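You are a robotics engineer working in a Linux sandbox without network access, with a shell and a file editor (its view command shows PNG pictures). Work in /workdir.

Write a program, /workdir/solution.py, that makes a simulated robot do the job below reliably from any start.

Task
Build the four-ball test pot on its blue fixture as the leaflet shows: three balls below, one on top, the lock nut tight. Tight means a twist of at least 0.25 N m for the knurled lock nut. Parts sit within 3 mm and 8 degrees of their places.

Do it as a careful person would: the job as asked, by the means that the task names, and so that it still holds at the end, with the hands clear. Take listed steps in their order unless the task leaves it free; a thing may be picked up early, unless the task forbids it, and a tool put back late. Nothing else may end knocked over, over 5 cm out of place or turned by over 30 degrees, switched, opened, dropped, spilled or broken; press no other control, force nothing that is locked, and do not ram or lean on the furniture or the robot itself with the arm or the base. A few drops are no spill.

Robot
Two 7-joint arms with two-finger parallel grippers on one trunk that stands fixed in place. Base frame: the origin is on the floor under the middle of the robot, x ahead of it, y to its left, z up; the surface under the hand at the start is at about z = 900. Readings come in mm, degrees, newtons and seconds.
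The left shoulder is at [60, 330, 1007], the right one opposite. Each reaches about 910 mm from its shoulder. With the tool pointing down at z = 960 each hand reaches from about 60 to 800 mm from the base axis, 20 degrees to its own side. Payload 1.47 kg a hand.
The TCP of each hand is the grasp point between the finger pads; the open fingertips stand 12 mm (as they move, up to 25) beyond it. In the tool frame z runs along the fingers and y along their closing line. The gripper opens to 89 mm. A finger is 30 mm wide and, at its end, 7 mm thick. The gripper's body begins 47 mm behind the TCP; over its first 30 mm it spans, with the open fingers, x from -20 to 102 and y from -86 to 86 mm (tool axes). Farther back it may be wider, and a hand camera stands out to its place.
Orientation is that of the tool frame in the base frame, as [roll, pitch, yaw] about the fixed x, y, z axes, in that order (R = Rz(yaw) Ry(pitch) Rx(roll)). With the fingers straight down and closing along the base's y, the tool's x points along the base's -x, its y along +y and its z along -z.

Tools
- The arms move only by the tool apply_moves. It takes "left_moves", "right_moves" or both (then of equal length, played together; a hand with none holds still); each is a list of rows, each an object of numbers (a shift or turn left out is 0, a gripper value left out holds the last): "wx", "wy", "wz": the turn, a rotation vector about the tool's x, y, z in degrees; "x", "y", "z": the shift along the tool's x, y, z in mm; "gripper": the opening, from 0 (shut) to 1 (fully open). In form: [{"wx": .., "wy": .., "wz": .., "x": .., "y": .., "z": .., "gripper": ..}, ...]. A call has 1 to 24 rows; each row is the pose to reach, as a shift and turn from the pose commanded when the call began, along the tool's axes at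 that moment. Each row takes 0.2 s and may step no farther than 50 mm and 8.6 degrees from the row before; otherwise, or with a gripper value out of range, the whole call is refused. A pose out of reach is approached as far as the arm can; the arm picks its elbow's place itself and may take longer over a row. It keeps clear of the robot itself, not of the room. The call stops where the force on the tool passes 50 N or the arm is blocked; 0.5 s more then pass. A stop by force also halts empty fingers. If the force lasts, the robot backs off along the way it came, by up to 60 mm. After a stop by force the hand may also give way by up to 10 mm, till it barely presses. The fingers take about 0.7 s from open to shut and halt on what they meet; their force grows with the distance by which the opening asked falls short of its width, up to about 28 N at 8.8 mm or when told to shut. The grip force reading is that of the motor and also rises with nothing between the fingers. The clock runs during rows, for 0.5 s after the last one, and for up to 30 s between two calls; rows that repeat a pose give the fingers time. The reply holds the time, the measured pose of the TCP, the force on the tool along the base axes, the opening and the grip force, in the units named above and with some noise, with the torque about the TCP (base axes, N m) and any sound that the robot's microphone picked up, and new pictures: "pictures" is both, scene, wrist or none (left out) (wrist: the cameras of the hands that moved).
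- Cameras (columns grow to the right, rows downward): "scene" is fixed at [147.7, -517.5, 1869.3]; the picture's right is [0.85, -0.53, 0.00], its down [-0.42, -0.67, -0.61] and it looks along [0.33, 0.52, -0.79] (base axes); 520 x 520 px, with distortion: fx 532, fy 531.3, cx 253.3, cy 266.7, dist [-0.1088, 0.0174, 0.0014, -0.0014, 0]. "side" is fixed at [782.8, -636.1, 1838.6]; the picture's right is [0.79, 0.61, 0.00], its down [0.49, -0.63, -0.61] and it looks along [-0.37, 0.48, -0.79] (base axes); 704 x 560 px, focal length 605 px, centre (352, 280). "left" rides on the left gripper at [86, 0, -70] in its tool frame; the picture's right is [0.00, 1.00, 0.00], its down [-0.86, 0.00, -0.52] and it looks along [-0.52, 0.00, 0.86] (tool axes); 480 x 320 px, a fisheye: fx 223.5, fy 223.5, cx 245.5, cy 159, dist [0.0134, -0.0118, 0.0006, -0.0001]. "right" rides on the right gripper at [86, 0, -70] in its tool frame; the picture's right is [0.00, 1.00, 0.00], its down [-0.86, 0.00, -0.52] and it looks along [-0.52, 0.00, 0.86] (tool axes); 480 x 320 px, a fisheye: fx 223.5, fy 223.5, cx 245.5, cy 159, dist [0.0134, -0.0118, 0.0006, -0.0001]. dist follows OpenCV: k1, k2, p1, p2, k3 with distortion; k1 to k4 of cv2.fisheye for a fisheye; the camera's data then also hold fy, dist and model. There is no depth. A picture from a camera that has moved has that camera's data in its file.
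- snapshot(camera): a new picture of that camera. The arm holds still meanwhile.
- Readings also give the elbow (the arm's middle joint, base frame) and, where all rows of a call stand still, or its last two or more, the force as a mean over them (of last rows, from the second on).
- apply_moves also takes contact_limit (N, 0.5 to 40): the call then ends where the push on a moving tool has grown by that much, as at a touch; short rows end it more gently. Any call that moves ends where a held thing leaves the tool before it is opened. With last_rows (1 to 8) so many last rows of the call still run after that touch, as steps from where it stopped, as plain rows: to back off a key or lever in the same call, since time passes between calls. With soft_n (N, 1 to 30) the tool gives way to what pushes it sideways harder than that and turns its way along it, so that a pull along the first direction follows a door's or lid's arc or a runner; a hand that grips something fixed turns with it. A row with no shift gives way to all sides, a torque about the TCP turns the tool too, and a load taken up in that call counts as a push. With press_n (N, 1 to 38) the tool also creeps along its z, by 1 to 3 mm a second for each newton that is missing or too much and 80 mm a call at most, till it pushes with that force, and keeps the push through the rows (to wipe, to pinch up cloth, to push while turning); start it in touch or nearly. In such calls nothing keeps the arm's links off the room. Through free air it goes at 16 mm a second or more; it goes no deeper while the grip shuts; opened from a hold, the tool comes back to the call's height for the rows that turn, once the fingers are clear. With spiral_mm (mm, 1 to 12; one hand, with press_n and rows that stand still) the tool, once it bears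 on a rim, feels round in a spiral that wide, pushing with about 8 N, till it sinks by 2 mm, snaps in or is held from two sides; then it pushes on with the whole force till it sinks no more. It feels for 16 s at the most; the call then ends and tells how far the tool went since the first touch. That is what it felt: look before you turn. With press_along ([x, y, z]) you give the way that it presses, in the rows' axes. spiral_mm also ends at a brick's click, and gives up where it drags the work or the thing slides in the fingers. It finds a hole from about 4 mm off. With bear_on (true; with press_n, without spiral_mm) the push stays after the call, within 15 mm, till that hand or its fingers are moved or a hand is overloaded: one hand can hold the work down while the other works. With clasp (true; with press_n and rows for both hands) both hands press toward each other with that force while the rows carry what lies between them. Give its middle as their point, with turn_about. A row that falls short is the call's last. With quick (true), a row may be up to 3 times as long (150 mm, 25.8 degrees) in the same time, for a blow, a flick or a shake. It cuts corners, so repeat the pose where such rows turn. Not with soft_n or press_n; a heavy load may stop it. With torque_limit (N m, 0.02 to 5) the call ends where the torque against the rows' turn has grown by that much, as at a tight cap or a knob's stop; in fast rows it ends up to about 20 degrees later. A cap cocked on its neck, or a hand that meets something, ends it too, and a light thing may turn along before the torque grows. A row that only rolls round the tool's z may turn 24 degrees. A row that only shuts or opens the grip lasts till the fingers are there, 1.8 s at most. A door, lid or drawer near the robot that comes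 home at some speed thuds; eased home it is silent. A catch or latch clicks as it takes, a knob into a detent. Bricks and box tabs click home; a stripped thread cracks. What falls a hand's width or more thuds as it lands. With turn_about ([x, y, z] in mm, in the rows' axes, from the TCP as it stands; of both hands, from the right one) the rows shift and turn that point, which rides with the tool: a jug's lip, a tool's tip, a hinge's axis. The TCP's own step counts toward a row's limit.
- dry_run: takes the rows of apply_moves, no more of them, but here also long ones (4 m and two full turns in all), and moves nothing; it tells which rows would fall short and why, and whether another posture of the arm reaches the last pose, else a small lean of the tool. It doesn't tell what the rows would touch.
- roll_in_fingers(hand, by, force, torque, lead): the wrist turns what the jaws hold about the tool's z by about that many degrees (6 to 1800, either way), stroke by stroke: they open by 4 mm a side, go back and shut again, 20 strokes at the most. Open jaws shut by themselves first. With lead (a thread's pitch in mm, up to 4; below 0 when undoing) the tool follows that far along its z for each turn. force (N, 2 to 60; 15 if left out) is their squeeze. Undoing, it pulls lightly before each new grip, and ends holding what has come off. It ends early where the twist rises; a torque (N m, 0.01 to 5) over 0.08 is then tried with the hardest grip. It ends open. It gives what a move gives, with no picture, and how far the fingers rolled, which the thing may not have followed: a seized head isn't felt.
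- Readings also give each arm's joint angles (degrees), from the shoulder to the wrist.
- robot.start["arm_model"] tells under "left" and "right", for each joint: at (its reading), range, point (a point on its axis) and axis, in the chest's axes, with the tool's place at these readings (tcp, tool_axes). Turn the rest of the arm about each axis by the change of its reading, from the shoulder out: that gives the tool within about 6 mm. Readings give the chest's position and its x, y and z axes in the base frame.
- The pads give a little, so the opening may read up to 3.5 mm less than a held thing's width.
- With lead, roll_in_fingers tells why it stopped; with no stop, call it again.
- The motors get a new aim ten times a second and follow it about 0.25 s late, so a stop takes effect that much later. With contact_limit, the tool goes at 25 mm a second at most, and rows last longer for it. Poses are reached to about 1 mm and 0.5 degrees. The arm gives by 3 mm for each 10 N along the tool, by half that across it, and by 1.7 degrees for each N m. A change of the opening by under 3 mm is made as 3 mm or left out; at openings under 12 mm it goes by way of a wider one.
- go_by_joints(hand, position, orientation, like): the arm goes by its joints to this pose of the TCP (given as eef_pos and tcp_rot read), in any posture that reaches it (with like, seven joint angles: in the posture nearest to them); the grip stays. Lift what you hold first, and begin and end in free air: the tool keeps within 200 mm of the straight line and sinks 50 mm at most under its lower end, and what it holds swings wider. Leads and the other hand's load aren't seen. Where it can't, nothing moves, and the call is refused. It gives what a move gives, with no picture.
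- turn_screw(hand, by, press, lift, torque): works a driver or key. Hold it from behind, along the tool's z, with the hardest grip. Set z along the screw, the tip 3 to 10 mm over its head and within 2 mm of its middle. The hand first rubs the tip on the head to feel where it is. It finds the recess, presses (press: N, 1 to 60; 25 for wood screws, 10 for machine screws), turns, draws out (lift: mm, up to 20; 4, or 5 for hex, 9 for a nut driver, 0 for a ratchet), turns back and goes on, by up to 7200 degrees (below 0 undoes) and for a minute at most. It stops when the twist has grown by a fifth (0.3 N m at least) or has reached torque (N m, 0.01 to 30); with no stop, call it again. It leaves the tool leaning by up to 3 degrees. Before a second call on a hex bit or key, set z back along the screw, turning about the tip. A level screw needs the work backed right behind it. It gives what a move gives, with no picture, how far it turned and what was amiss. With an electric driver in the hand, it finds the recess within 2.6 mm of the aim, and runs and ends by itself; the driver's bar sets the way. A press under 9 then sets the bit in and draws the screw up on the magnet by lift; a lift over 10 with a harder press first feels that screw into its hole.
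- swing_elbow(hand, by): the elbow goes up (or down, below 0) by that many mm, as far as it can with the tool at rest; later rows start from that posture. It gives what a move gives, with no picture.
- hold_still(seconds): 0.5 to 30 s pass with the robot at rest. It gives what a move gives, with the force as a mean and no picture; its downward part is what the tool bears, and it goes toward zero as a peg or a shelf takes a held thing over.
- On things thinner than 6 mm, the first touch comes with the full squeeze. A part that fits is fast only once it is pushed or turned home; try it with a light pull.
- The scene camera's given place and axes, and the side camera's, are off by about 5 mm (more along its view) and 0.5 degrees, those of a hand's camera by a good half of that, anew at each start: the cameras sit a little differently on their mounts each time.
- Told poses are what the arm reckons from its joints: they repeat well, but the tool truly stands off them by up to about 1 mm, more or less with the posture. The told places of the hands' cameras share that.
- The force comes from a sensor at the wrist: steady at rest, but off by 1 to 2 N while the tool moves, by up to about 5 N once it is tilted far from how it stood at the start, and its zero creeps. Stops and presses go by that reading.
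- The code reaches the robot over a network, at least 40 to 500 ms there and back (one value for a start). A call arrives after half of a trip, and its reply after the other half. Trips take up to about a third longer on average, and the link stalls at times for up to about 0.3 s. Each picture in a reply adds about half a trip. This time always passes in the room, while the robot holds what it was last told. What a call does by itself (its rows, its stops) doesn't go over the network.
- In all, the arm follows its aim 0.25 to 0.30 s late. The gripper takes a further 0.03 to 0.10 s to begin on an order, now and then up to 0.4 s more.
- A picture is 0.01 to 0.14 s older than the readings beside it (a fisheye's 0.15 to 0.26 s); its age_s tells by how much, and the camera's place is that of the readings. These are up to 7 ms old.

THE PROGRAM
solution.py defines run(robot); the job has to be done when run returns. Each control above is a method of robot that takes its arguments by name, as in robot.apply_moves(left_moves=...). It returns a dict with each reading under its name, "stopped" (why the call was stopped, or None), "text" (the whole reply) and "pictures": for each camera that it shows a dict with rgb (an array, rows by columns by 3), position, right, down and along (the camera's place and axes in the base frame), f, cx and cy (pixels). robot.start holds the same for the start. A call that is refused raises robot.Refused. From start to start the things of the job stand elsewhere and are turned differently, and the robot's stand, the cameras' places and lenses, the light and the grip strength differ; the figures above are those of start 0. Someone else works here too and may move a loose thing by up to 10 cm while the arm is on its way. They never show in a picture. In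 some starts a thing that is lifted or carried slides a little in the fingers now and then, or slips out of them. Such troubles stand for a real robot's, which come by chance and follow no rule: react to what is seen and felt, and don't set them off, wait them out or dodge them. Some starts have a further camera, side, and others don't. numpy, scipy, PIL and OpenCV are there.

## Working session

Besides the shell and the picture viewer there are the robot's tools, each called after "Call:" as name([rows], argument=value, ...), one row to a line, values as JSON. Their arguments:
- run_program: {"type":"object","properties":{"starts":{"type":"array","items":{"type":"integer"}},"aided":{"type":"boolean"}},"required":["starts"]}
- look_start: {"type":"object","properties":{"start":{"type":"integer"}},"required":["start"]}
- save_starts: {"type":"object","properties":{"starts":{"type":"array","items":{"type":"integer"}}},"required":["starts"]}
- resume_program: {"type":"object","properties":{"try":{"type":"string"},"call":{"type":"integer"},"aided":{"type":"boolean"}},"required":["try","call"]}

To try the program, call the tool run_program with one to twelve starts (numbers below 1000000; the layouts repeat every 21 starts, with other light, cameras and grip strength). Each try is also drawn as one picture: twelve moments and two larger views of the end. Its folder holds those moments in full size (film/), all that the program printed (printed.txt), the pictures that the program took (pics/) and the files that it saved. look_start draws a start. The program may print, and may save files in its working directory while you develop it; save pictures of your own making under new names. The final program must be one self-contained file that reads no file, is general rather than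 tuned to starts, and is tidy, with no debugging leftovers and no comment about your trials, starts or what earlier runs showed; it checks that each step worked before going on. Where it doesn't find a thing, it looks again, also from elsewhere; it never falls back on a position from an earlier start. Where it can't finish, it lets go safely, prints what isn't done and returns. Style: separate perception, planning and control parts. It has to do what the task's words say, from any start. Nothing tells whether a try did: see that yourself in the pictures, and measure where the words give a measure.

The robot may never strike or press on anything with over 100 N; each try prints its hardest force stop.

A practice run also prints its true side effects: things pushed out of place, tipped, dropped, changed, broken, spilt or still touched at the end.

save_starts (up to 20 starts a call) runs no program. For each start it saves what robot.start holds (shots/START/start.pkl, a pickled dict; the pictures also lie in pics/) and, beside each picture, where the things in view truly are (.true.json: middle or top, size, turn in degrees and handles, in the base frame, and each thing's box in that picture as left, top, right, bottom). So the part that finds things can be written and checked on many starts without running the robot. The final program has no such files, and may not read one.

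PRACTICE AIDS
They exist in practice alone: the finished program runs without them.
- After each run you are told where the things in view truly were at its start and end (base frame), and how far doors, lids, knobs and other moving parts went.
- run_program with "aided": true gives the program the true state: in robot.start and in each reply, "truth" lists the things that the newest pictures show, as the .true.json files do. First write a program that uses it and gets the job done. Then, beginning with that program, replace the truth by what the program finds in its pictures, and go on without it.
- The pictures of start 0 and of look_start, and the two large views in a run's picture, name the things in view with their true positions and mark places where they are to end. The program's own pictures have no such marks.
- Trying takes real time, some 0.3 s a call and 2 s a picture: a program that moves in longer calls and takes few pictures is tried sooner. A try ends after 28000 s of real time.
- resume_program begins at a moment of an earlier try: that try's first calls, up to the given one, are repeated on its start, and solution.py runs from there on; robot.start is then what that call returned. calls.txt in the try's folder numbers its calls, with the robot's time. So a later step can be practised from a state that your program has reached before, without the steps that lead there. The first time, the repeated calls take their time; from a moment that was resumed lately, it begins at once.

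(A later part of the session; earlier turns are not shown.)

```bash
cd /workdir; cat src/a_catalogue.py src/b_camera.py src/c_search.py
```

```text
"""Builds the four-ball test pot on its blue fixture.

The file has five parts: the catalogue (shapes of the kit and of the hand), perception
(pictures to places), planning (places to hand poses), control (hand poses to robot calls)
and the job (the leaflet's steps, each one checked).  Units: mm, degrees, newtons.
"""
from copy import copy
from dataclasses import dataclass, field, replace
from functools import lru_cache
from itertools import compress, product

import cv2
import numpy as np
from scipy import ndimage
from scipy.optimize import least_squares
from scipy.spatial.transform import Rotation

# ======================================================================================
# Catalogue
# ======================================================================================

HANDS = ("left", "right")
TABLE_Z = 900.0
WORK_AREA = ((200.0, -620.0), (1000.0, 620.0))


@dataclass(frozen=True)
class Kind:
    """A part of the kit.  Its frame has the origin in the middle of its foot and z up."""
    name: str
    outline: tuple          # (radius, height) round its section, foot first, then outside, then bore
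    faces: tuple = ()       # (colour, inner radius, outer radius, height) of faces seen from above
    rims: tuple = ()        # (radius, height) of the edges that mark it from above
    grip_height: float = 2  # of the fingertips above its foot

    @property
    def radius(self):
        return max(r for r, _ in self.outline)

    @property
    def section(self):
        """The sides of its section, each as a pair of points."""
        outline = self.outline + ((0, 0),) * (self.outline[-1][0] == 0)
        return list(zip(outline, outline[1:] + outline[:1]))

    @property
    def colour(self):
        return self.faces[0][0].replace("plain", "steel")

    @property
    def height(self):
        return max(z for _, z in self.outline)


BALL_R = 6.35
DISC = Kind("thrust disc", ((25, 0), (25, 8.5), (6.7, 8.5), (6.7, 0)),
            (("bronze", 9, 23, 9),), ((25, 8), (6.8, 8)))
POT = Kind("ball pot", ((27, 0), (27, 21.6), (22.5, 22), (22.5, 31.6), (18.6, 31.6), (18.6, 26), (0, 26)),
           (("plain", 0, 25, 28),), ((27, 21), (22.5, 31), (18.6, 31), (18.6, 26)), 6)
CUP = Kind("ball cup", ((18, 0), (18, 11.5), (14, 11.5), (14, 3), (0, 3)),
           (("black", 0, 16, 8),), ((18, 8),), 5)
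RING = Kind("clamp ring", ((22, 0), (22, 10.7), (9.5, 10.7), (14, 4), (18.7, 4), (18.7, 0)),
            (("brass", 11.5, 20, 11),), ((22, 10), (9.5, 10.5)), 3)
NUT = Kind("lock nut", ((29, 0), (29, 25.5), (14.5, 26), (14.5, 35.5), (10.6, 35.5), (10.6, 20), (23, 20), (23, 0)),
           (("plain", 17, 27, 26), ("shade", 0, 8, 32)), ((29, 25), (14.5, 35), (10.6, 35)), 6)
COLLAR = Kind("splash collar", ((27, 0), (27, 11.6), (15, 11.6), (15, 0)),
              (("green", 17, 25, 12),), ((27, 11), (15, 11)), 3)
CHUCK = Kind("ball chuck", ((10.2, 0), (10.2, 33.6), (6.6, 34), (6.6, 45.7), (0, 45.7)),
             (("black", 0, 7, 8), ("black", 0, 7, 20)), ((10, 33), (6.5, 45.5)), 21)
BALL = Kind("test ball", ((BALL_R, 0), (BALL_R, 2 * BALL_R), (0, 2 * BALL_R)), grip_height=2.5)
TURNED_PARTS = (COLLAR, DISC, RING, CUP, CHUCK, NUT, POT)

HANDLE_R, HANDLE_Z, HANDLE_END = 4.0, 11.0, 92.0
HANDLE = (20, HANDLE_END, -HANDLE_R, HANDLE_R, HANDLE_Z - HANDLE_R, HANDLE_Z + HANDLE_R)

# The fixture's frame has its origin on the table under the pin and x toward the two posts.
PLATE = (-47.3, 99.4, -44.4, 44.4)
PLATE_H = 11.6
LABEL, LABEL_ENDS = (22.8, 73.6, -38.15, -25.55), ((28.0, -32.0), (68.5, -32.0))
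SCREWS, SCREW_R, SCREW_H = tuple(product((-38.55, 90.1), (-35.2, 35.2))), 4.45, 1.4
PIN_R, PIN_H = 6.05, 14.5
POSTS, POSTS_H = (73.0, 89.0, -15.0, 15.0), 46.0
BOARD, BOARD_PLATE_H = (-75.0, 75.0, -22.0, 22.0), 9.0
BOARD_SEATS, BOARD_H = (-61.0, 61.0, -7.0, 7.0), 16.0


@dataclass(frozen=True)
class Step:
    """A step of the leaflet: a part and its seat in the fixture's frame."""
    kind: Kind
    seat: tuple             # where its foot ends
    entry: float            # the height of the rim that its foot has to pass
    drop: float = 0.0       # how far above its seat the fingers have to let go

    @property
    def approach(self):
        """From how far above the place of letting go the hand feels its way down."""
        return self.entry + 9 - self.seat[2] - self.drop


TRIO_R, TRIO_Z, TRIO_ANGLES = 7.4, 50.2, (90.0, -150.0, -30.0)
LOWER_BALL, TOP_BALL = Step(BALL, (0, 0, TRIO_Z), 63, 11.5), Step(BALL, (0, 0, 61.4), 68, 4)
STEPS = (Step(DISC, (0, 0, 11.8), 26.5), Step(POT, (0, 0, 20.8), 37), Step(CUP, (0, 0, 46.8), 53, 0.5),
         LOWER_BALL, LOWER_BALL, LOWER_BALL, Step(RING, (0, 0, 54.7), 63), TOP_BALL, Step(NUT, (0, 0, 44), 74, 6),
         Step(COLLAR, (0, 0, 70), 80), Step(CHUCK, (0, 0, 69), 83))
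UPRIGHT = 6.0               # the most that a part may tilt and still count as standing
PITCH, NUT_TURN = 1.5, 1440 # the lock nut's thread, and the turn that takes it down
TIGHT = 0.45                # the twist in N m that the lock nut gets

# The leaflet's frame has its origin in the middle of its lower edge and y away from the reader.
LEAFLET_WIDTH, LEAFLET_LENGTH, LEAFLET_FOOT, LEAFLET_LEAN = 420.0, 304.0, 193.0, 30.0
LEAFLET_MARKS = (("green", -150, 52, 12), ("green", 38, 70, 8), ("green", 135, 43, 13), ("warm", -50, 140, 10),
                 ("blue", 58, 26, 10), ("blue", 175, 57, 8), ("blue", 115, 25, 7), ("blue", -165, 230, 12),
                 ("paper", -100, 50, 12), ("paper", -5, 45, 8), ("paper", 80, 68, 10), ("paper", -185, 60, 10))

CAMERA_AT = np.array([86.0, 0.0, -70.0])    # in the tool frame
CAMERA_LEAN = 31.1
FULL_GAP = 89.0
FINGER_HALF_WIDTH = 15.0


def fingertip(gap):
    """How far the fingertips stand beyond the TCP: they swing on links 55 mm long."""
    return float(np.sqrt(55.0 ** 2 - ((gap - 18.0) / 2) ** 2) - 30.0)


def hand_boxes(gap):
    """The hand as boxes (x0, x1, y0, y1, z0, z1) in the tool frame; the fingers come first."""
    tip, inner = fingertip(gap), gap / 2
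    finger = ((-15, 15, inner, inner + 7.5, tip - 16, tip), (-16, 16, inner, inner + 12, tip - 50, tip - 16),
              (-10, 10, inner, inner + 22, tip - 62, tip - 38), (-10, 10, max(inner - 20, 0), inner + 42, -75, tip - 56))
    boxes = [box for x0, x1, y0, y1, z0, z1 in finger for box in ((x0, x1, y0, y1, z0, z1), (x0, x1, -y1, -y0, z0, z1))]
    return boxes + [(-24, 24, -52, 52, -70, -47), (-38, 38, -55, 55, -160, -70), (-64, -30, -25, 25, -115, -65),
                    (68, 104, -18, 18, -95, -55), (38, 70, -8, 8, -130, -80), (-48, 48, -48, 48, -290, -160)]


def wrap(angle):
    return (angle + 180.0) % 360.0 - 180.0


def heading(vector):
    return float(np.degrees(np.arctan2(vector[1], vector[0])))


def toward(angle):
    """Level unit vector(s) for an angle about z."""
    angle = np.radians(angle)
    return np.stack([np.cos(angle), np.sin(angle), 0 * angle], -1)


def turn_z(angle):
    cos, sin = np.cos(np.radians(angle)), np.sin(np.radians(angle))
    return np.array([[cos, -sin, 0], [sin, cos, 0], [0, 0, 1]])


def turn_y(angle):
    cos, sin = np.cos(np.radians(angle)), np.sin(np.radians(angle))
    return np.array([[cos, 0, sin], [0, 1, 0], [-sin, 0, cos]])


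def corners(box):
    return np.array(list(product(box[0:2], box[2:4], box[4:6])), float)


@dataclass(eq=False)
class Frame:
    """A place and an orientation in the base frame."""
    at: np.ndarray
    axes: np.ndarray = field(default_factory=lambda: np.eye(3))

    @classmethod
    def level(cls, x, y, z=TABLE_Z, yaw=0.0):
        return cls(np.array([x, y, z], float), turn_z(yaw))

    @property
    def yaw(self):
        return heading(self.axes[:, 0])

    @property
    def tilt(self):
        return float(np.degrees(np.arccos(np.clip(self.axes[2, 2], -1, 1))))

    def place(self, points):
        return np.asarray(points, float) @ self.axes.T + self.at

    def local(self, points):
        return (np.asarray(points, float) - self.at) @ self.axes

    def carry(self, inner):
        return Frame(self.place(inner.at), self.axes @ inner.axes)

    def inverse(self):
        return Frame(-self.at @ self.axes, self.axes.T)

    def shifted(self, shift):
        return Frame(self.at + np.asarray(shift, float), self.axes)

    def raised(self, height):
        return self.shifted((0, 0, height))

    def distance(self, other):
        return float(np.linalg.norm(self.at[:2] - other.at[:2]))


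# ======================================================================================
# Perception: pictures
# ======================================================================================

class View:
    """One picture of a hand camera, with its geometry and its colours measured against the table's."""

    def __init__(self, picture, hand, tool, gap, mount):
        self.hand, self.tool, self.gap, self.mount = hand, tool, gap, mount
        self.rgb = picture["rgb"].astype(np.float32)
        axes = np.array([picture["right"], picture["down"], picture["along"]]).T
        self.told = Frame(np.array(picture["position"], float), Rotation.from_matrix(axes).as_matrix())
        self.focal = np.array([picture["f"], picture.get("fy", picture["f"])])
        self.centre = np.array([picture["cx"], picture["cy"]])
        self.dist = np.array(picture["dist"], float)
        rows, cols = np.indices(self.rgb.shape[:2])
        self.clear = np.linalg.norm((np.dstack([cols, rows]) - self.centre) / self.focal, axis=-1) < 1.02
        self.clear[:3], self.clear[-3:], self.clear[:, :3], self.clear[:, -3:] = False, False, False, False
        self.hide_hand()
        self._measure_colours()

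    @property
    def camera(self):
        """The camera's frame: the told one, put right by the mount error (shift, turn) found so far."""
        turn = Rotation.from_rotvec(self.mount[3:], degrees=True).as_matrix()
        return self.told.carry(Frame(self.mount[:3], turn))

    def remounted(self, mount):
        """This view as it would be with another mount error; None leaves it as it is."""
        if mount is None:
            return self
        view = copy(self)
        view.mount = mount
        return view

    def _stretch(self, angle):
        square, k = angle * angle, self.dist
        return 1 + square * (k[0] + square * (k[1] + square * (k[2] + square * k[3])))

    def project(self, points):
        local = self.camera.local(points)
        off_axis = np.hypot(local[..., 0], local[..., 1]) + 1e-9
        angle = np.minimum(np.arctan2(off_axis, local[..., 2]), 1.5)
        return self.centre + self.focal * local[..., :2] * (angle * self._stretch(angle) / off_axis)[..., None]

    def rays(self, pixels):
        flat = (np.asarray(pixels, float) - self.centre) / self.focal
        angle = bent = np.linalg.norm(flat, axis=-1) + 1e-9
        for _ in range(4):
            angle = bent / self._stretch(angle)
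        local = np.concatenate([flat * (np.sin(angle) / bent)[..., None], np.cos(angle)[..., None]], -1)
        return local @ self.camera.axes.T

    def on_level(self, pixels, z):
        """Where the rays through these pixels meet the level z."""
        rays, eye = self.rays(pixels), self.camera.at
        return eye + rays * ((z - eye[2]) / np.minimum(rays[..., 2], -1e-3))[..., None]

    def scale(self, points):
        """Pixels per mm at these points."""
        return self.focal[0] / np.linalg.norm(points - self.camera.at, axis=-1)

    @staticmethod
    def sample(image, pixels):
        """Bilinear samples of an image at pixels of any array shape; zero outside."""
        shape = pixels.shape[:-1]
        flat = pixels.reshape(-1, 2).astype(np.float32)
        padded = np.concatenate([flat, np.zeros((1024 - len(flat) % 1024, 2), np.float32)]).reshape(-1, 1024, 2)
        return warp(image, padded).reshape(-1, *image.shape[2:])[:len(flat)].reshape(shape + image.shape[2:])

    def sees(self, points):
        return self.sample(self.clear, self.project(points)) > 0.99

    def hide(self, points, margin=2):
        """Masks out what the convex body with these corners covers."""
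        share = np.linspace(0, 1, 12)[:, None, None, None]
        skin = (points[None, :, None] * share + points[None, None] * (1 - share)).reshape(-1, 3)
        rays = self.camera.local(skin)
        skin = skin[rays[:, 2] > 0.2 * np.linalg.norm(rays, axis=1)]
        if len(skin) > 2:
            cover = np.zeros(self.clear.shape, np.uint8)
            cv2.fillConvexPoly(cover, cv2.convexHull(np.round(self.project(skin)).astype(np.int32)), 1)
            self.clear &= cv2.dilate(cover, np.ones((2 * margin + 1,) * 2, np.uint8)) == 0

    def hide_hand(self):
        for box in hand_boxes(self.gap)[:8]:
            self.hide(self.tool.place(corners(box)), 2 if self.mount.any() else 8)
        self.clear[-22:] = False

    def _measure_colours(self):
        logs = np.log(blur(self.rgb, 0.7) + 8)
        light = logs.mean(-1)
        table = self.clear & (light > np.percentile(light[self.clear], 40))
        logs -= np.median(logs[table], axis=0)
        red, green, blue = np.moveaxis(logs, -1, 0)
        self.light = logs.mean(-1)
        self.warmth, self.greenness = red - blue, green - (red + blue) / 2
        grey = np.log(self.rgb.mean(-1) + 8)
        self.mottle = blur(np.abs(blur(grey, 0.8) - blur(grey, 2.2)), 0.8)
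        self.exposure = float(np.median(self.rgb[table]))
        self.edge_field = edge_field(self.rgb, 0.025 * self.exposure, 1)

    def colour(self, name):
        """How much each pixel, from 0 to 1, has this colour."""
        light, warmth, greenness = self.light, self.warmth, self.greenness
        neutral = lambda: ramp(np.abs(warmth), 0.3, 0.15) * ramp(np.abs(greenness), 0.15, 0.07)
        return {
            "green": lambda: ramp(greenness - 0.35 * np.maximum(warmth, 0), 0.1, 0.3),
            "warm": lambda: ramp(warmth, 0.25, 0.6),
            "bronze": lambda: ramp(warmth, 0.25, 0.6) * (0.5 + 0.5 * ramp(greenness - 0.22 * warmth, 0.04, -0.04)),
            "brass": lambda: ramp(warmth, 0.25, 0.6) * (0.5 + 0.5 * ramp(greenness - 0.22 * warmth, -0.04, 0.04)),
            "blue": lambda: ramp(warmth, -0.2, -0.36) * ramp(greenness, 0.2, 0.1),
            "slate": lambda: ramp(light, -0.3, -0.6) * ramp(warmth, -0.08, -0.16) * ramp(warmth, -0.42, -0.3),
            "black": lambda: ramp(light, -0.8, -1.25) * ramp(np.abs(warmth), 0.35, 0.22),
            "shade": lambda: ramp(light, -0.6, -1.1),
            "steel": lambda: neutral() * ramp(blur(self.mottle, 3), 0.01, 0.035),
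            "plain": lambda: neutral() * ramp(light, -1.3, -0.95),
            "paper": lambda: neutral() * ramp(light, -0.8, -0.5),
        }[name]()


def blur(image, sigma):
    return cv2.GaussianBlur(image, (0, 0), sigma)


def warp(image, pixels):
    return cv2.remap(image.astype(np.float32, copy=False), pixels, None, cv2.INTER_LINEAR)


def edge_field(image, floor, thinning):
    """Edges as doubled-angle vectors (x is the column), of length near 1 on any crest steeper than floor."""
    image = blur(image, 0.7)
    along_x, along_y = (cv2.Sobel(image, -1, *order, scale=1 / 8) for order in ((1, 0), (0, 1)))
    xx, yy, xy = (cv2.transform(a * b, np.full((1, 3), 1 / 3))
                  for a, b in ((along_x, along_x), (along_y, along_y), (along_x, along_y)))
    crest = cv2.dilate(xx + yy, np.ones((2 * thinning + 1,) * 2, np.uint8)) + floor ** 2
    return np.dstack([xx - yy, 2 * xy]) / crest[..., None]


def ramp(values, zero, one):
    return np.clip((values - zero) / (one - zero), 0, 1)


# ======================================================================================
# Perception: searching the table
# ======================================================================================

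class Chart:
    """A level grid on which several views vote; only what stands at the asked height adds up."""

    def __init__(self, views, low, high, step):
        self.views, self.low, self.step = views, np.array(low, float), step
        self.shape = tuple(int(np.ceil((b - a) / step / 4)) * 4 for a, b in zip(low, high))
        self._level, self._kept, self._maps = None, [], {}

    @classmethod
    def around(cls, views, at, reach, step=0.8):
        return cls(views, np.array(at[:2]) - reach, np.array(at[:2]) + reach, step)

    def xy(self, index):
        return self.low + np.asarray(index, float) * self.step

    def points(self, z):
        return np.dstack([self.xy(np.moveaxis(np.indices(self.shape), 0, -1)), np.full(self.shape, z)])

    def _layers(self, z):
        """For each view: the window of cells that it sees, its pixel and scale there, and how much its vote counts."""
        if self._level != z:
            self._level, self._kept = z, []
            rough = np.moveaxis(np.indices((self.shape[0] // 4 + 2, self.shape[1] // 4 + 2)), 0, -1) * 4 - 2.5
            points = np.dstack([self.xy(rough), np.full(rough.shape[:2], z)])
            for view in self.views:
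                pixels, scale = view.project(points), view.scale(points)
                weight = (max(view.camera.at[2] - z, 0) * scale ** 2 / view.focal[0]) ** 2
                rows, cols = np.nonzero(((view.sample(view.clear, pixels) > 0) & (weight > 0.02))[1:-1, 1:-1])
                if len(rows):
                    block = np.s_[rows.min():rows.max() + 3, cols.min():cols.max() + 3]
                    pixels, scale, weight = (cv2.resize(a[block].astype(np.float32), None, fx=4, fy=4)[4:-4, 4:-4]
                                             for a in (pixels, scale, weight))
                    window = np.s_[4 * rows.min():4 * rows.max() + 4, 4 * cols.min():4 * cols.max() + 4]
                    self._kept.append((view, window, pixels, scale, weight * (warp(view.clear, pixels) > 0.99)))
        return self._kept

    def vote(self, name, z, measure, doubt=0.02, channels=1):
        """The weighted mean over the views of measure(view, pixels, scale); doubt is the weight of a vote for nothing."""
        if (name, z) not in self._maps:
            total, weights = np.zeros(self.shape + (channels,), np.float32), np.full(self.shape, doubt, np.float32)
            for view, window, pixels, scale, weight in self._layers(z):
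                total[window] += np.atleast_3d(measure(view, pixels, scale)) * weight[..., None]
                weights[window] += weight
            self._maps[name, z] = np.squeeze(total / weights[..., None])
        return self._maps[name, z]

    def colour(self, name, z):
        return self.vote(name, round(z), lambda view, pixels, _: warp(view.colour(name), pixels))

    def _edge_field(self, view, pixels, _):
        return edge_field(warp(view.rgb, pixels), 0.025 * view.exposure * self.step, int(round(1.5 / self.step)))

    def _offsets(self, reach):
        half = int(np.ceil(reach / self.step)) + 1
        return (np.indices((2 * half + 1,) * 2) - half) * self.step

    def rim(self, radius, z):
        """How much of a level circle of this size shows round each cell."""
        edges = self.vote("edges", round(z), self._edge_field, channels=2)
        x, y = self._offsets(radius + 2)
        band = np.exp(-0.5 * ((np.hypot(x, y) - radius) / 0.7) ** 2)
        angle = 2 * np.arctan2(x, y)
        return sum(cv2.filter2D(edges[..., i], -1, band * wave / band.sum(), borderType=cv2.BORDER_CONSTANT)
                   for i, wave in enumerate((np.cos(angle), np.sin(angle))))

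    def patch(self, votes, inside, reach):
        """The mean of the votes over a shape, given as inside(x, y), round each cell."""
        kernel = inside(*self._offsets(reach)).astype(np.float32)
        return cv2.filter2D(votes, -1, kernel / kernel.sum(), borderType=cv2.BORDER_CONSTANT)

    def band(self, votes, inner, outer):
        return self.patch(votes, lambda x, y: (np.hypot(x, y) >= inner) & (np.hypot(x, y) <= outer), outer)

    def peaks(self, score, count, apart):
        """The best few places, as (score, x, y)."""
        score, found = score.copy(), []
        for _ in range(count):
            index = np.unravel_index(np.argmax(score), score.shape)
            found.append((float(score[index]), *self.xy(index)))
            cv2.circle(score, (int(index[1]), int(index[0])), int(apart / self.step), -1.0, -1)
        return found


def in_box(box, yaw, grow=0.0):
    """inside(x, y) for a rectangle (x0, x1, y0, y1) turned by yaw."""
    cos, sin, _ = toward(yaw)

    def inside(x, y):
        u, v = cos * x + sin * y, cos * y - sin * x
        return (u >= box[0] - grow) & (u <= box[1] + grow) & (v >= box[2] - grow) & (v <= box[3] + grow)
    return inside


def best_turned(chart, score_at, yaws):
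    """The best (score, frame) of score_at(yaw), a map over the chart."""
    score, x, y, yaw = max((*chart.peaks(score_at(yaw), 1, 1)[0], yaw) for yaw in yaws)
    return score, Frame.level(x, y, TABLE_Z, yaw)


def search_slab(chart, box, colour, z, mark=None):
    """A flat slab of one colour; mark is a light patch on it that tells its ends apart."""
    votes, paper, reach = chart.colour(colour, z), chart.colour("paper", z), np.abs(box).max() + 30

    def score_at(yaw):
        slab, margin = in_box(box, yaw), in_box(box, yaw, 10)
        score = chart.patch(votes, slab, reach) - chart.patch(votes, lambda x, y: margin(x, y) & ~slab(x, y), reach)
        return score * (0.6 + 0.4 * chart.patch(paper, in_box(mark, yaw), reach)) if mark else score

    _, rough = best_turned(chart, score_at, np.arange(-180, 180 if mark else 0, 12))
    return best_turned(chart, score_at, rough.yaw + np.arange(-8, 9, 2))


def search_fixture(views):
    return search_slab(Chart(views, *WORK_AREA, 3.0), PLATE, "blue", TABLE_Z + PLATE_H, LABEL)


def search_board(views):
    return search_slab(Chart(views, *WORK_AREA, 3.0), BOARD, "slate", TABLE_Z + 10)


def leaflet_point(across, up):
    lean = np.radians(LEAFLET_LEAN)
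    return np.array([across, up * np.sin(lean), up * np.cos(lean)])


def leaflet_corners():
    ends = (-LEAFLET_WIDTH / 2, LEAFLET_WIDTH / 2)
    return np.array([point for u in ends
                     for point in (leaflet_point(u, 0), leaflet_point(u, LEAFLET_LENGTH), (u, LEAFLET_FOOT, 0))])


def search_leaflet(views):
    """The stand with the leaflet, by the coloured drawings on its lower rows."""
    chart, marks = Chart(views, (400, -700), (1200, 700), 3.0), []
    for colour, across, up, radius in LEAFLET_MARKS:
        point = leaflet_point(across, up)
        votes = chart.band(chart.colour(colour, TABLE_Z + point[2]), 0, radius)
        marks.append((votes * (0.3 if colour == "paper" else 1), point))

    def score_at(yaw):
        moved = (ndimage.shift(votes, -np.round(turn_z(yaw) @ point / chart.step)[:2], order=0) for votes, point in marks)
        return sum(np.sqrt(np.maximum(votes, 0)) for votes in moved) / len(marks)

    _, rough = best_turned(chart, score_at, np.arange(-150, -29, 5))
    return best_turned(chart, score_at, rough.yaw + np.arange(-4, 5))


def part_votes(chart, kind, base):
    """How well an upright part with its foot at the height base fits each cell."""
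    rims = np.mean([np.maximum(chart.rim(r, base + z), 0) for r, z in kind.rims], axis=0)
    colours = np.mean([chart.band(chart.colour(colour, base + z), inner, outer)
                       for colour, inner, outer, z in kind.faces], axis=0)
    return rims * colours


def ball_votes(chart, base):
    """How well a ball lying at the height base fits each cell.

    A mirror ball is a mottled, colourless spot on smooth ground, lighter than the shade round it.
    """
    ways = toward(np.arange(0, 360, 30))[:, :2].astype(np.float32)

    def evidence(view, pixels, scale):
        around = lambda image, far, some: [warp(image, pixels + (far * BALL_R * scale)[..., None] * way) for way in some]
        looks = np.dstack([view.light, view.mottle, np.hypot(view.warmth, 2 * view.greenness)])
        light, mottle, colour = cv2.split(sum(around(looks, 0.6, ways[::2]) + around(looks, 0.3, ways[1::4])) / 9)
        lighter = sum(np.tanh((light - shade) / 0.08) for shade in around(view.light, 1.25, ways)) / len(ways)
        rougher = mottle / (mottle + np.median(around(view.mottle, 2.3, ways[:10:2]), axis=0) + 0.006)
        return ramp(lighter, -0.4, 0.8) * ramp(rougher, 0.5, 0.8) * ramp(light, -0.75, -0.45) * ramp(colour, 0.26, 0.12)

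    return blur(chart.vote("ball", base + 1.2 * BALL_R, evidence, 0.3), 1.0 / chart.step)
```

```bash
cd /workdir; cat src/d_fit.py
```

```text
# ======================================================================================
# Perception: fitting shapes to edges
# ======================================================================================

@dataclass
class Edges:
    """Points on a shape's visible edges with their directions; sign is +1 where the left is lighter."""
    points: np.ndarray
    tangents: np.ndarray
    signs: np.ndarray

    @classmethod
    def circle(cls, centre, radius, count, sign=0):
        angles = np.arange(count) * 360 / count
        return cls(np.array(centre, float) + radius * toward(angles), toward(angles + 90), np.full(count, sign))

    @classmethod
    def line(cls, start, end, count, sign=0):
        start, span = np.array(start, float), np.subtract(end, start)
        points = start + np.linspace(0.1, 0.9, count)[:, None] * span
        return cls(points, np.tile(span / np.linalg.norm(span), (count, 1)), np.full(count, sign))

    @classmethod
    def join(cls, parts):
        return cls(*(np.concatenate([getattr(part, name) for part in parts]) for name in ("points", "tangents", "signs")))

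    def only(self, keep):
        return Edges(self.points[keep], self.tangents[keep], self.signs[keep])


def in_solid(kind, points):
    """Which points, in the part's frame, lie inside its material."""
    radius, height = np.hypot(points[..., 0], points[..., 1]), points[..., 2]
    if kind is BALL:
        return np.hypot(radius, height - BALL_R) < BALL_R
    inside = np.zeros(radius.shape, bool)
    for (r0, z0), (r1, z1) in kind.section:
        if z0 != z1:
            inside ^= ((z0 > height) != (z1 > height)) & (radius < r0 + (height - z0) * (r1 - r0) / (z1 - z0))
    return inside


def sight_lines(points, eye):
    rays = eye - points
    steps = np.geomspace(1.0, 90.0, 36)[:, None]
    return points[:, None] + steps * (rays / np.linalg.norm(rays, axis=1, keepdims=True))[:, None]


def ball_edges(eye):
    centre = np.array([0, 0, BALL_R])
    sight = (eye - centre) / np.linalg.norm(eye - centre)
    first = np.cross(sight, (0.6, 0.8, 0))
    first /= np.linalg.norm(first)
    basis, flat = np.array([first, np.cross(sight, first), sight]), Edges.circle((0, 0, 0), BALL_R, 40)
    return Edges(centre + flat.points @ basis, flat.tangents @ basis, flat.signs)


def part_edges(kind, eye):
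    """The edges of a part that show to an eye at this place in the part's frame."""
    if kind is BALL:
        return ball_edges(eye)
    parts = [Edges.circle((0, 0, z), r, int(24 + 2 * r)) for r, z in kind.outline if r > 0]
    for (r0, z0), (r1, z1) in zip(kind.outline, kind.outline[1:]):
        if r0 == r1 and z1 > z0 and np.hypot(*eye[:2]) > r0 + 0.15 * abs(eye[2]):
            for side in (-1, 1):
                foot = r0 * toward(heading(eye) + side * np.degrees(np.arccos(r0 / np.hypot(*eye[:2]))))
                parts.append(Edges.line(foot + (0, 0, z0), foot + (0, 0, z1), int((z1 - z0) / 2)))
    edges = Edges.join(parts)
    return edges.only(~in_solid(kind, sight_lines(edges.points, eye)).any(1))


def fixture_edges(eye):
    def round_box(box):
        ring = [(box[0], box[2]), (box[1], box[2]), (box[1], box[3]), (box[0], box[3])]
        return zip(ring, ring[1:] + ring[:1])

    facing = (eye[1] < PLATE[2], eye[0] > PLATE[1], eye[1] > PLATE[3], eye[0] < PLATE[0])
    parts = [Edges.line((*a, z), (*b, z), 24, -1) for (a, b), z in zip(round_box(PLATE), np.where(facing, 0, PLATE_H))]
    parts += [Edges.line((*a, PLATE_H), (*b, PLATE_H), count, 1) for (a, b), count in zip(round_box(LABEL), (20, 8) * 2)]
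    parts += [Edges.circle((*screw, PLATE_H + SCREW_H), SCREW_R, 12, 1) for screw in SCREWS]
    return Edges.join(parts + [Edges.circle((0, 0, PLATE_H + PIN_H), PIN_R, 20, 1)])


def visible_edges(view, shape, frame, hiders=()):
    """The shape's edges that are in the picture and not behind a hider, a (kind, frame)."""
    eye = view.camera.at
    edges = fixture_edges(frame.local(eye)) if shape is PLATE else part_edges(shape, frame.local(eye))
    edges = edges.only(view.sees(frame.place(edges.points)))
    for kind, place in hiders:
        edges = edges.only(~in_solid(kind, place.local(sight_lines(frame.place(edges.points), eye))).any(1))
    return edges


def in_picture(view, edges, frame):
    """Pixels of the edge points, and unit normals there that point to their left."""
    pixels = view.project(frame.place(edges.points))
    along = view.project(frame.place(edges.points + 0.2 * edges.tangents)) - pixels
    along /= np.linalg.norm(along, axis=-1, keepdims=True) + 1e-9
    return pixels, np.stack([along[..., 1], -along[..., 0]], -1)


def edge_support(view, edges, frame, shifts=np.zeros((1, 3))):
    """For each shift of the frame and each point: the evidence, up to 1, of an edge in the right direction."""
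    _, normals = in_picture(view, edges, frame)
    doubled = np.stack([normals[:, 0] ** 2 - normals[:, 1] ** 2, 2 * normals[:, 0] * normals[:, 1]], -1)
    found = view.sample(view.edge_field, view.project(frame.place(edges.points) + shifts[:, None]))
    return np.maximum((found * doubled).sum(-1), 0)


def support(views, shape, frame, shifts=np.zeros((1, 3)), hiders=(), doubt=0):
    """The share, from 0 to 1, of the shape's edges that the views bear out; near views count more.

    doubt is a number of points that count as not borne out: it favours a frame that explains more edges.
    """
    total, count = np.zeros(len(shifts)), 4.0
    for view in views:
        edges, weight = visible_edges(view, shape, frame, hiders), view.scale(frame.at) ** 2
        if len(edges.points):
            total += weight * edge_support(view, edges, frame, shifts).sum(-1)
        count += weight * (len(edges.points) + doubt)
    return total / count


@lru_cache(maxsize=None)
def material(kind):
    """Points spread through a part's material, in its frame."""
    across, up = np.linspace(-kind.radius, kind.radius, 14), np.linspace(0, kind.height, 10)[1::2]
    points = np.array(list(product(across, across, up)))
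    return points[in_solid(kind, points)]


@lru_cache(maxsize=None)
def skin(kind, handle=True):
    """Points on a part's surface that mark its extent, in its frame."""
    faces = [((r0 + r1) / 2, z0) for (r0, z0), (r1, _) in kind.section if abs(r1 - r0) > 8]
    points = [Edges.circle((0, 0, z), r, 20).points for r, z in list(kind.outline) + faces]
    if kind is POT and handle:
        points += [corners((x, x, *HANDLE[2:]))[:4] for x in np.linspace(*HANDLE[:2], 9)]
    return np.vstack(points)


def colour_support(views, kind, frame):
    """How far the part's colour shows where the views would see it, from 0 to 1."""
    points, total, count = frame.place(material(kind)), 0.0, 1.0
    for view in views:
        seen = view.sees(points)
        total += view.sample(view.colour(kind.colour), view.project(points))[seen].sum()
        count += seen.sum()
    return total / count


def level_shifts(reach, step):
    steps = np.arange(-round(reach / step), round(reach / step) + 1) * step
    return np.array([(x, y, 0) for x in steps for y in steps if np.hypot(x, y) <= reach + 1e-6])


def match_edges(view, edges, frame, window):
    """Pairs each edge point with the steepest step across it, within window pixels."""
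    pixels, normals = in_picture(view, edges, frame)
    offsets = np.arange(-window - 1, window + 1.01, 0.25)
    across = pixels[:, None] + offsets[:, None] * normals[:, None]
    sideways = 0.7 * normals[:, None, ::-1] * (1, -1)
    profile = sum(view.sample(view.rgb, across + side * sideways) for side in (-1, 0, 1)) / 3
    slope = (profile[:, 6:] - profile[:, :-6]) / 1.5
    signs = edges.signs[:, None]
    slope = np.where(signs == 0, np.sqrt((slope ** 2).mean(-1)), signs * slope.mean(-1))
    best, each = np.clip(slope.argmax(1), 1, slope.shape[1] - 2), np.arange(len(pixels))
    before, peak, after = (slope[each, best + k] for k in (-1, 0, 1))
    offset = offsets[best + 3] + 0.25 * np.clip(0.5 * (before - after) / (before - 2 * peak + after - 1e-9), -1, 1)
    good = (peak > 0.025 * view.exposure) & (peak >= before) & (peak >= after)
    return edges.points[good], (pixels + offset[:, None] * normals)[good], normals[good]


def align(views, shape, frame_of, start, slack, windows, hiders=(), mount_of=lambda values: None):
    """Adjusts values, each free by about its slack, till the shape at frame_of(values) lies on the edges."""
    start = values = np.array(start, float)
    for window in windows:
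        frame, matches = frame_of(values), []
        for view in views:
            view = view.remounted(mount_of(values))
            edges = visible_edges(view, shape, frame, hiders)
            if len(edges.points):
                matches.append((view, *match_edges(view, edges, frame, window)))

        def misses(trial):
            place, mount = frame_of(trial), mount_of(trial)
            off = np.concatenate([((view.remounted(mount).project(place.place(points)) - pixels) * normals).sum(1)
                                  for view, points, pixels, normals in matches] + [[]])
            soft = max(0.5, window / 5)
            return np.concatenate([soft * np.sign(off) * np.sqrt(np.log1p((off / soft) ** 2)), 0.5 * (trial - start) / slack])

        values = least_squares(misses, values, max_nfev=12).x
    return values


def views_of(views, at, count):
    """The views that show this place best."""
    around = np.asarray(at) + 12 * toward(np.arange(0, 360, 45))
    merit = [view.sees(around).mean() ** 2 * view.scale(np.asarray(at)) for view in views]
    return [views[i] for i in np.argsort(merit)[::-1][:count] if merit[i] > 0.1]


def with_handle(views, frame, reach=180.0):
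    """The pot's frame turned, by reach at most, to where its handle shows as a ribbon of lengthwise edges."""
    turns, total = np.arange(-reach, reach, 0.5), 0.0
    along = toward(turns)[:, None, None]
    for view in views:
        across = np.cross(along, frame.local(view.camera.at) - 60 * along - (0, 0, HANDLE_Z))
        across /= np.linalg.norm(across, axis=-1, keepdims=True)
        points = (np.linspace(36, HANDLE_END - 3, 14)[:, None, None] * along
                  + np.linspace(-HANDLE_R, HANDLE_R, 9)[:, None] * across + (0, 0, HANDLE_Z))
        edges = Edges(points.reshape(-1, 3), np.broadcast_to(along, points.shape).reshape(-1, 3), None)
        found = edge_support(view, edges, frame)[0] * view.sees(frame.place(edges.points))
        total = total + found.reshape(len(turns), -1).sum(1) * view.scale(frame.at) ** 2
    return Frame(frame.at, frame.axes @ turn_z(turns[np.argmax(ndimage.gaussian_filter1d(total + 0 * turns, 1.0))]))


def fit_upright(views, kind, guess, reach, hiders=()):
    """The frame of an upright part within reach of the guess, and how well the views bear it out."""
    shifts = level_shifts(reach, 0.8)
    frame = guess.shifted(shifts[np.argmax(support(views, kind, guess, shifts, hiders))])
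    frame_of = lambda values: frame.shifted((*values, 0))
    frame = frame_of(align(views, kind, frame_of, (0, 0), 2.0, (2.0, 1.5), hiders))
    return frame, float(support(views, kind, frame, hiders=hiders)[0])


def attitudes(step=12.0):
    """Orientations that point a part's axis in all directions, about step degrees apart."""
    return [turn_z(azimuth) @ turn_y(tilt)
            for tilt in np.linspace(0, 180, 2 * round(90 / step) + 1)
            for azimuth in np.linspace(0, 360, max(round(360 * np.sin(np.radians(tilt)) / step), 1), endpoint=False)]


def fit_freely(views, kind, guess, hiders=()):
    """The frame near the guess, in any attitude, at which the part lies on the edges."""
    middle = np.array([0, 0, kind.height / 2])

    def frame_of(values):
        axes = guess.axes @ Rotation.from_rotvec((*values[3:], 0), degrees=True).as_matrix()
        return Frame(guess.place(middle) + values[:3] - axes @ middle, axes)

    return frame_of(align(views, kind, frame_of, np.zeros(5), np.array([2, 2, 1, 5, 5]), (3.0, 2.0, 1.5), hiders))


def calibrate(views, fixture):
    """One hand's mount error, and the fixture's frame as that arm reckons, from its views of the fixture."""
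    frame_of = lambda v: Frame.level(*v[6:])
    start, slack = (*np.zeros(6), *fixture.at, fixture.yaw), np.array([3, 3, 3, 0.3, 0.3, 0.3, 10, 10, 0.3, 5]) / 8
    values = align(views, PLATE, frame_of, start, slack, (10, 7, 5, 3, 2, 1.5), mount_of=lambda v: v[:6])
    return values[:6], frame_of(values)
```

```bash
cd /workdir; cat src/e_scene.py
```

```text
# ======================================================================================
# Perception: what stands where
# ======================================================================================

def box_distance(points, frame, box):
    low, high = np.array(box[0::2]), np.array(box[1::2])
    beyond = np.abs(frame.local(points) - (low + high) / 2) - (high - low) / 2
    return np.linalg.norm(np.maximum(beyond, 0), axis=-1) + np.minimum(beyond.max(-1), 0)


def cylinder_distance(points, frame, radius, height):
    local = frame.local(points)
    out, over = np.hypot(local[..., 0], local[..., 1]) - radius, np.abs(local[..., 2] - height / 2) - height / 2
    return np.hypot(np.maximum(out, 0), np.maximum(over, 0)) + np.minimum(np.maximum(out, over), 0)


def leaflet_distance(points, frame):
    """Never more than the true distance to the wedge that the leaflet's stand fills."""
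    x, y, z = np.moveaxis(frame.local(points), -1, 0)
    top, lean = leaflet_point(0, LEAFLET_LENGTH), np.radians(LEAFLET_LEAN)
    front, side = z * np.sin(lean) - y * np.cos(lean), np.abs(x) - LEAFLET_WIDTH / 2
    section = np.maximum.reduce([front, z - top[2], y - LEAFLET_FOOT])
    return np.hypot(np.maximum(section, 0), np.maximum(side, 0)) + np.minimum(np.maximum(section, side), 0)


@dataclass(eq=False)
class Item:
    """A part and where it was last seen."""
    kind: Kind
    frame: Frame

    @property
    def middle(self):
        return self.frame.place((0, 0, self.kind.height / 2))

    def distance(self, points):
        if self.kind is BALL:
            return np.linalg.norm(points - self.middle, axis=-1) - BALL_R
        rims = {r: z for r, z in self.kind.outline[1:4:2] if r > 0}
        parts = [cylinder_distance(points, self.frame, r, z + 0.4) for r, z in rims.items()]
        if self.kind is POT:
            parts.append(box_distance(points, self.frame, HANDLE))
        return np.minimum.reduce(parts)


@dataclass
class Scene:
    """What is known of the table."""
    fixture: Frame = None
    leaflet: Frame = None
    board: Frame = None
    loose: list = field(default_factory=list)
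    built: list = field(default_factory=list)
    failures: list = field(default_factory=list)    # tool frames of grasps that did not work

    def distance(self, points, skip=()):
        """From each point to the nearest thing on the table, the table itself aside."""
        parts = [item.distance(points) for item in self.loose + self.built if item not in skip]
        if self.fixture:
            parts += [box_distance(points, self.fixture, (*PLATE, 0, PLATE_H + 0.4)),
                      box_distance(points, self.fixture, (*POSTS, 0, POSTS_H)),
                      cylinder_distance(points, self.fixture, PIN_R, PLATE_H + PIN_H + 1)]
        if self.board:
            parts += [box_distance(points, self.board, (*BOARD, 0, BOARD_PLATE_H)),
                      box_distance(points, self.board, (*BOARD_SEATS, 0, BOARD_H))]
        if self.leaflet:
            parts.append(leaflet_distance(points, self.leaflet) - 4)
        return np.minimum.reduce(parts + [np.full(points.shape[:-1], 500.0)])

    def missing(self, kind):
        """How many parts of this kind are at no known place."""
        return sum(step.kind is kind for step in STEPS) - sum(item.kind is kind for item in self.loose + self.built)

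    def belonging(self, at):
        """How likely, up to 1, a thing at this place is one of the kit's: these lie round the fixture."""
        return 0.2 + 0.8 * ramp(np.linalg.norm((at - self.fixture.at)[..., :2], axis=-1), 600, 470)

    def is_solid(self, points):
        """Which points lie in the material of a thing on the table."""
        parts = [in_solid(item.kind, item.frame.local(points)) for item in self.loose + self.built]
        parts += [box_distance(points, item.frame, HANDLE) < 0 for item in self.loose + self.built if item.kind is POT]
        return np.any(parts + [replace(self, loose=[], built=[]).distance(points) < 0], axis=0)

    def relief(self, chart):
        """The height of the topmost surface over each cell of a chart."""
        heights = np.full(chart.shape, TABLE_Z)
        for z in TABLE_Z + np.arange(1, 120, 2.0):
            heights[self.is_solid(chart.points(z))] = z + 1
        return heights

    def hiders(self, at):
        """The parts near this place, as they may hide a thing there."""
        return [(item.kind, item.frame) for item in self.loose + self.built if item.kind is not BALL and item.distance(at) < 45]

    def in_sight(self, eye, target, skip=()):
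        """Whether nothing stands between."""
        return self.distance(np.linspace(eye, target, 40)[:-3], skip).min() > 1


@dataclass
class Load:
    """A part in the fingers; hold is its frame in the tool frame, and lean is the hand's when it sets it down."""
    kind: Kind
    hold: Frame
    lean: float
    rough: bool = False     # taken anyhow, not across its diameter

    @property
    def gaps(self):
        """The least and the most that the fingers' gap reads while they hold it."""
        width, height = 2 * self.kind.radius, self.kind.height
        return (min(width, height) - 4.5, np.hypot(width, height)) if self.rough else (width - 4.5, width + 2.5)

    def tool_for(self, frame):
        """The tool frame that brings the part to this frame."""
        return frame.carry(self.hold.inverse())


def locate_parts(views, scene, kinds, area=WORK_AREA):
    """Those of these parts that the views show upright on the table."""
    chart, options, found = Chart(views, *area, 1.5), [], []
    for kind in kinds:
        for votes, x, y in chart.peaks(part_votes(chart, kind, TABLE_Z) * scene.belonging(chart.points(TABLE_Z)), 3, 15):
            near = views_of(views, (x, y, TABLE_Z + kind.height / 2), 4)
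            frame, shown = fit_upright(near, kind, Frame.level(x, y), 2.5)
            if votes > 0.12 and shown > 0.27:
                options.append((votes * shown, Item(kind, with_handle(near, frame) if kind is POT else frame)))
    for _, item in sorted(options, key=lambda option: -option[0]):
        taken = replace(scene, loose=[other for other in scene.loose + found if other.kind is not BALL])
        if all(other.kind is not item.kind for other in found) and taken.distance(item.frame.at + (0, 0, 4)) > item.kind.radius - 6:
            found.append(item)
    return found


def spot_fallen(views, scene, kind, area):
    """The few places where the part's colour shows most: on the open table, and on or by other things."""
    chart, spots, best = Chart(views, *area, 4.0), {False: [], True: []}, []
    for z in TABLE_Z + np.array([10, 24, 44, 64, 84]):
        points = chart.points(z)
        room, off_leaflet = scene.distance(points), leaflet_distance(points, scene.leaflet) > 15 if scene.leaflet else True
        votes = chart.band(chart.colour(kind.colour, z) * (room > 2), 0, kind.radius + 2) * scene.belonging(points) * off_leaflet
        for crowded in (False, True) if z < TABLE_Z + 30 else (True,):
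            spots[crowded] += [(score, (x, y, z)) for score, x, y in chart.peaks(votes * ((room < 25) == crowded), 4, 20)]
    for crowded, count in ((False, 2), (True, 5)):
        for score, at in sorted(spots[crowded], reverse=True):
            if score > 0.1 and len(best) < count and all(np.linalg.norm((at - other)[:2]) > 18 for other in best):
                best.append(np.array(at))
    return best


def fit_fallen(views, scene, kind, near):
    """The part resting in any attitude about this place, as (score, item)."""
    chart, shifts, guesses = Chart.around(views, near, 64, 2.0), level_shifts(16, 2.0), []
    relief, hiders = scene.relief(chart), scene.hiders(near)
    for axes in attitudes():
        frame = Frame(near - axes[:, 2] * kind.height / 2, axes)
        points = frame.place(skin(kind, False)) + shifts[:, None]
        rows, cols = np.moveaxis(np.round((points[..., :2] - chart.low) / chart.step).astype(int), -1, 0)
        resting = shifts + np.outer((relief[rows, cols] - points[..., 2]).max(1), (0, 0, 1))
        shown = support(views, kind, frame, resting, doubt=60)
        guesses.append((shown.max(), frame.shifted(resting[np.argmax(shown)])))
    seats = [scene.fixture.carry(Frame(np.add(step.seat, (0, 0, step.drop)))) for step in STEPS if step.kind is kind]
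    flat = [guesses[0][1], guesses[-1][1]] + [seat for seat in seats if seat.distance(Frame(near)) < 20]
    fits = [(1.15, fit_upright(views, kind, frame, 2, hiders)[0]) for frame in flat]
    fits += [(1.0, fit_freely(views, kind, frame, hiders)) for _, frame in sorted(guesses, key=lambda guess: -guess[0])[:10]]
    score, frame = max(((favour * likeness(views, scene, kind, frame), frame) for favour, frame in fits), key=lambda fit: fit[0])
    if frame.tilt > 90 and kind in (DISC, COLLAR, CUP):
        frame = turned_over(kind, frame)
    if kind is CUP and hollowness(views, frame) < 0.05:
        frame = turned_over(kind, frame)
    return score, Item(kind, with_handle(views, frame) if kind is POT else frame)


def guess_fallen(views, scene, kind, area):
    """Where and how the part may lie, the likeliest first."""
    fits, guesses = [fit_fallen(views_of(views, at, 3), scene, kind, at) for at in spot_fallen(views, scene, kind, area)], []
    for score, item in sorted(fits, key=lambda fit: -fit[0]):
        if score > 0.13 and all(np.linalg.norm(item.middle - other.middle) > 15 for other in guesses):
            guesses.append(item)
    return guesses


def turned_over(kind, frame):
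    return frame.carry(Frame(np.array([0, 0, kind.height]), turn_y(180)))


def facing_as_before(item, known):
    """A flat part that was stood on its edge looks much the same from either side, but still faces as it was set."""
    for other in known:
        if other.kind is item.kind and item.kind in (CUP, RING) and abs(other.frame.tilt - 90) < 20:
            if item.frame.axes[:, 2] @ other.frame.axes[:, 2] < -0.7:
                return Item(item.kind, turned_over(item.kind, item.frame))
    return item


def hollowness(views, frame):
    """How much darker the cup's upper face is just inside its wall than on the wall and in the middle."""
    radii, dips = np.arange(4, 16.1, 0.5), []
    points = frame.place(toward(np.arange(0, 360, 10))[:, None] * radii[:, None] + (0, 0, CUP.height))
    for view in views:
        light = view.sample(view.light, view.project(points))
        light = ndimage.uniform_filter1d(light, 3, axis=0, mode="wrap")
        dip = np.minimum(light[:, radii < 7].mean(1), light[:, radii > 14].max(1)) - light[:, (radii > 7) & (radii <= 14)].min(1)
        dips.append(np.percentile(dip * view.sees(points).all(1), 75))
    return float(np.mean(dips))


def likeness(views, scene, kind, frame):
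    """How well the views bear out a part at this frame, by its edges and its colour."""
    edges = support(views, kind, frame, hiders=scene.hiders(frame.at), doubt=60)[0]
    return float(edges * np.sqrt(colour_support(views, kind, frame)) * (1 - scene.is_solid(frame.place(material(kind))).mean()) ** 2)


def locate_balls(views, scene, area=WORK_AREA):
    """What looks like loose balls, on the table or on top of a flat thing, as (votes, item), the likeliest first."""
    decks = [(scene.fixture.place((26, 0, 0)), 90, PLATE_H)] + [(scene.board.at, 80, BOARD_PLATE_H)] * bool(scene.board)
    decks += [(item.frame.at, 30, item.frame.at[2] + item.kind.height - TABLE_Z)
              for item in scene.loose + scene.built[-1:] if item.kind in (DISC, RING, COLLAR)]
    charts = [(Chart(views, *area, 1.5), 0.0)] + [(Chart.around(views, at, reach, 1.0), top) for at, reach, top in decks]
    known, options, found = [item for item in scene.loose if item.kind is BALL], [], []
    for chart, top in charts:
        for votes, x, y in chart.peaks(ball_votes(chart, TABLE_Z + top), 12 if top else 60, 8):
            foot = np.array([x, y, TABLE_Z + top])
            borne = not top or scene.is_solid(foot - (0, 0, 2))
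            if borne and scene.distance(foot + np.outer((BALL_R, 20), (0, 0, 1))).min() > BALL_R - 2.5:
                options.append((votes * credit(scene, foot), Item(BALL, Frame(foot))))
    for votes, item in sorted(options, key=lambda option: -option[0]):
        if votes > 0.04 and all(item.frame.distance(other.frame) > 10 for other in known + [ball for _, ball in found]):
            found.append((votes, item))
    return found


def credit(scene, foot):
    """How far, up to 1, the look of a ball at this place can be trusted: the fixture's screws and label look alike."""
    u, v, _ = scene.fixture.local(foot)
    on_decoy = np.linalg.norm(np.subtract(SCREWS + LABEL_ENDS, (u, v)), axis=1).min() < 7
    misses = sum(tool.distance(Frame(foot)) < 15 for tool in scene.failures)
    return (0.3 if on_decoy else 0.75 if in_box(LABEL, 0)(u, v) else 1.0) * 0.75 ** misses * scene.belonging(foot)


def confirm_ball(views, scene, guess):
    """The ball that close views show, with its round outline, about where the guess lies; or None."""
    for votes, item in locate_balls(views, scene, (guess.frame.at[:2] - 40, guess.frame.at[:2] + 40)):
        if votes > 0.3 and item.frame.distance(guess.frame) < 20:
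            if support(views, BALL, item.frame, level_shifts(2.5, 0.5), scene.hiders(item.middle)).max() > 0.21:
                return item
    return None


def relocate_ball(view, guess, reach):
    shifts = level_shifts(reach, 0.5)
    middle = guess.at + (0, 0, BALL_R)
    circle = BALL_R * view.scale(middle) * toward(np.arange(0, 360, 20))[:, :2]
    core, rim, ground = (view.sample(view.mottle, view.project(middle + shifts)[:, None] + far * circle) for far in (0.25, 0.6, 1.7))
    inside = (core.mean(1) + 2 * rim.mean(1)) / 3
    rougher = inside / (inside + np.median(ground, axis=1) + 0.02)
    best = np.argmax(rougher ** 2 * (support([view], BALL, guess, shifts) + 0.2) * np.exp(-(shifts ** 2).sum(1) / 100))
    return guess.shifted(shifts[best]) if rougher[best] > 0.45 else None


def relocate(view, item, reach, hiders=()):
    """The part's frame if this close view shows it within reach of where it was, else None."""
    if item.kind is BALL:
        return relocate_ball(view, item.frame, reach)
    frame, shown = fit_upright([view], item.kind, item.frame, reach, hiders)
    return frame if shown > 0.22 else None


def refit_load(view, load):
    """The load as this view shows it: it may have slid down between the fingers, and the pot may have swivelled."""
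    held, slides = view.tool.carry(load.hold), np.arange(0, 12.1, 0.5)
    shown = support([view], load.kind, held, np.outer(slides, (0, 0, -1))) * (1 - 0.01 * slides)
    slide = slides[np.argmax(shown)]
    if slide >= 2.5 and shown.max() > max(0.25, 1.2 * shown[0]):
        held = held.raised(-slide)
    return replace(load, hold=view.tool.inverse().carry(with_handle([view], held, 12) if load.kind is POT else held))


def is_seated(view, item, beneath):
    """Whether the view shows the part in its place on those beneath it."""
    hiders = [(other.kind, other.frame) for other in beneath if other.kind is not BALL]
    frame, shown = fit_upright([view], item.kind, item.frame, 3, hiders)
    swivel = wrap(with_handle([view], frame, 60).yaw - frame.yaw) if item.kind is POT else 0
    return shown > 0.27 and colour_support([view], item.kind, frame) > 0.25 and abs(swivel) < 6


def holds_chuck(views, seat):
    """Whether the views show the chuck down in the nut's neck, where it has play to lean."""
    hiders = [(NUT, Frame(seat - (0, 0, 25)))]
    shown = lambda frame: support(views, CHUCK, frame, hiders=hiders)[0]
    leaning = [Frame(seat, Rotation.from_rotvec(lean, degrees=True).as_matrix()) for lean in level_shifts(9, 1.5)]
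    frame = fit_freely(views, CHUCK, max(leaning, key=shown), hiders)
    return shown(frame) > 0.3 and frame.tilt < 12 and frame.at[2] < seat[2] + 3


def locate_bedded(view, fixture):
    """The frames of the balls in the cup: light spots on its black floor."""
    feet = fixture.place(level_shifts(TRIO_R + 1.5, 0.5) + (0, 0, TRIO_Z))
    middles, spot = feet + (0, 0, 1.5 * BALL_R), level_shifts(4.5, 1.0)[:, :2]
    pixels = view.project(middles)[:, None] + spot * view.scale(middles)[:, None, None]
    light, found = view.sample(ramp(view.light, -1.1, -0.3) * view.clear, pixels).mean(1), []
    while light.max() > 0.4:
        found.append(Frame(feet[np.argmax(light)]))
        light[np.linalg.norm(feet - found[-1].at, axis=1) < 9] = 0
    return found


def within(area, item):
    return np.all((item.frame.at[:2] > area[0]) & (item.frame.at[:2] < area[1]))


def widened(area):
    return np.subtract(area[0], 35), np.add(area[1], 35)


def stock_of_parts(views, scene, area):
    """The loose things, with the upright parts in this area brought up to date from the views."""
    kept = [item for item in scene.loose if item.kind is BALL or item.frame.tilt > UPRIGHT or not within(area, item)]
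    kinds = [kind for kind in TURNED_PARTS if all(item.kind is not kind for item in kept + scene.built)]
    found = locate_parts(views, replace(scene, loose=kept), kinds, widened(area))
    unseen = [kind for kind in kinds if all(item.kind is not kind for item in found)]
    return kept + found + [item for item in scene.loose if item.kind in unseen]
```

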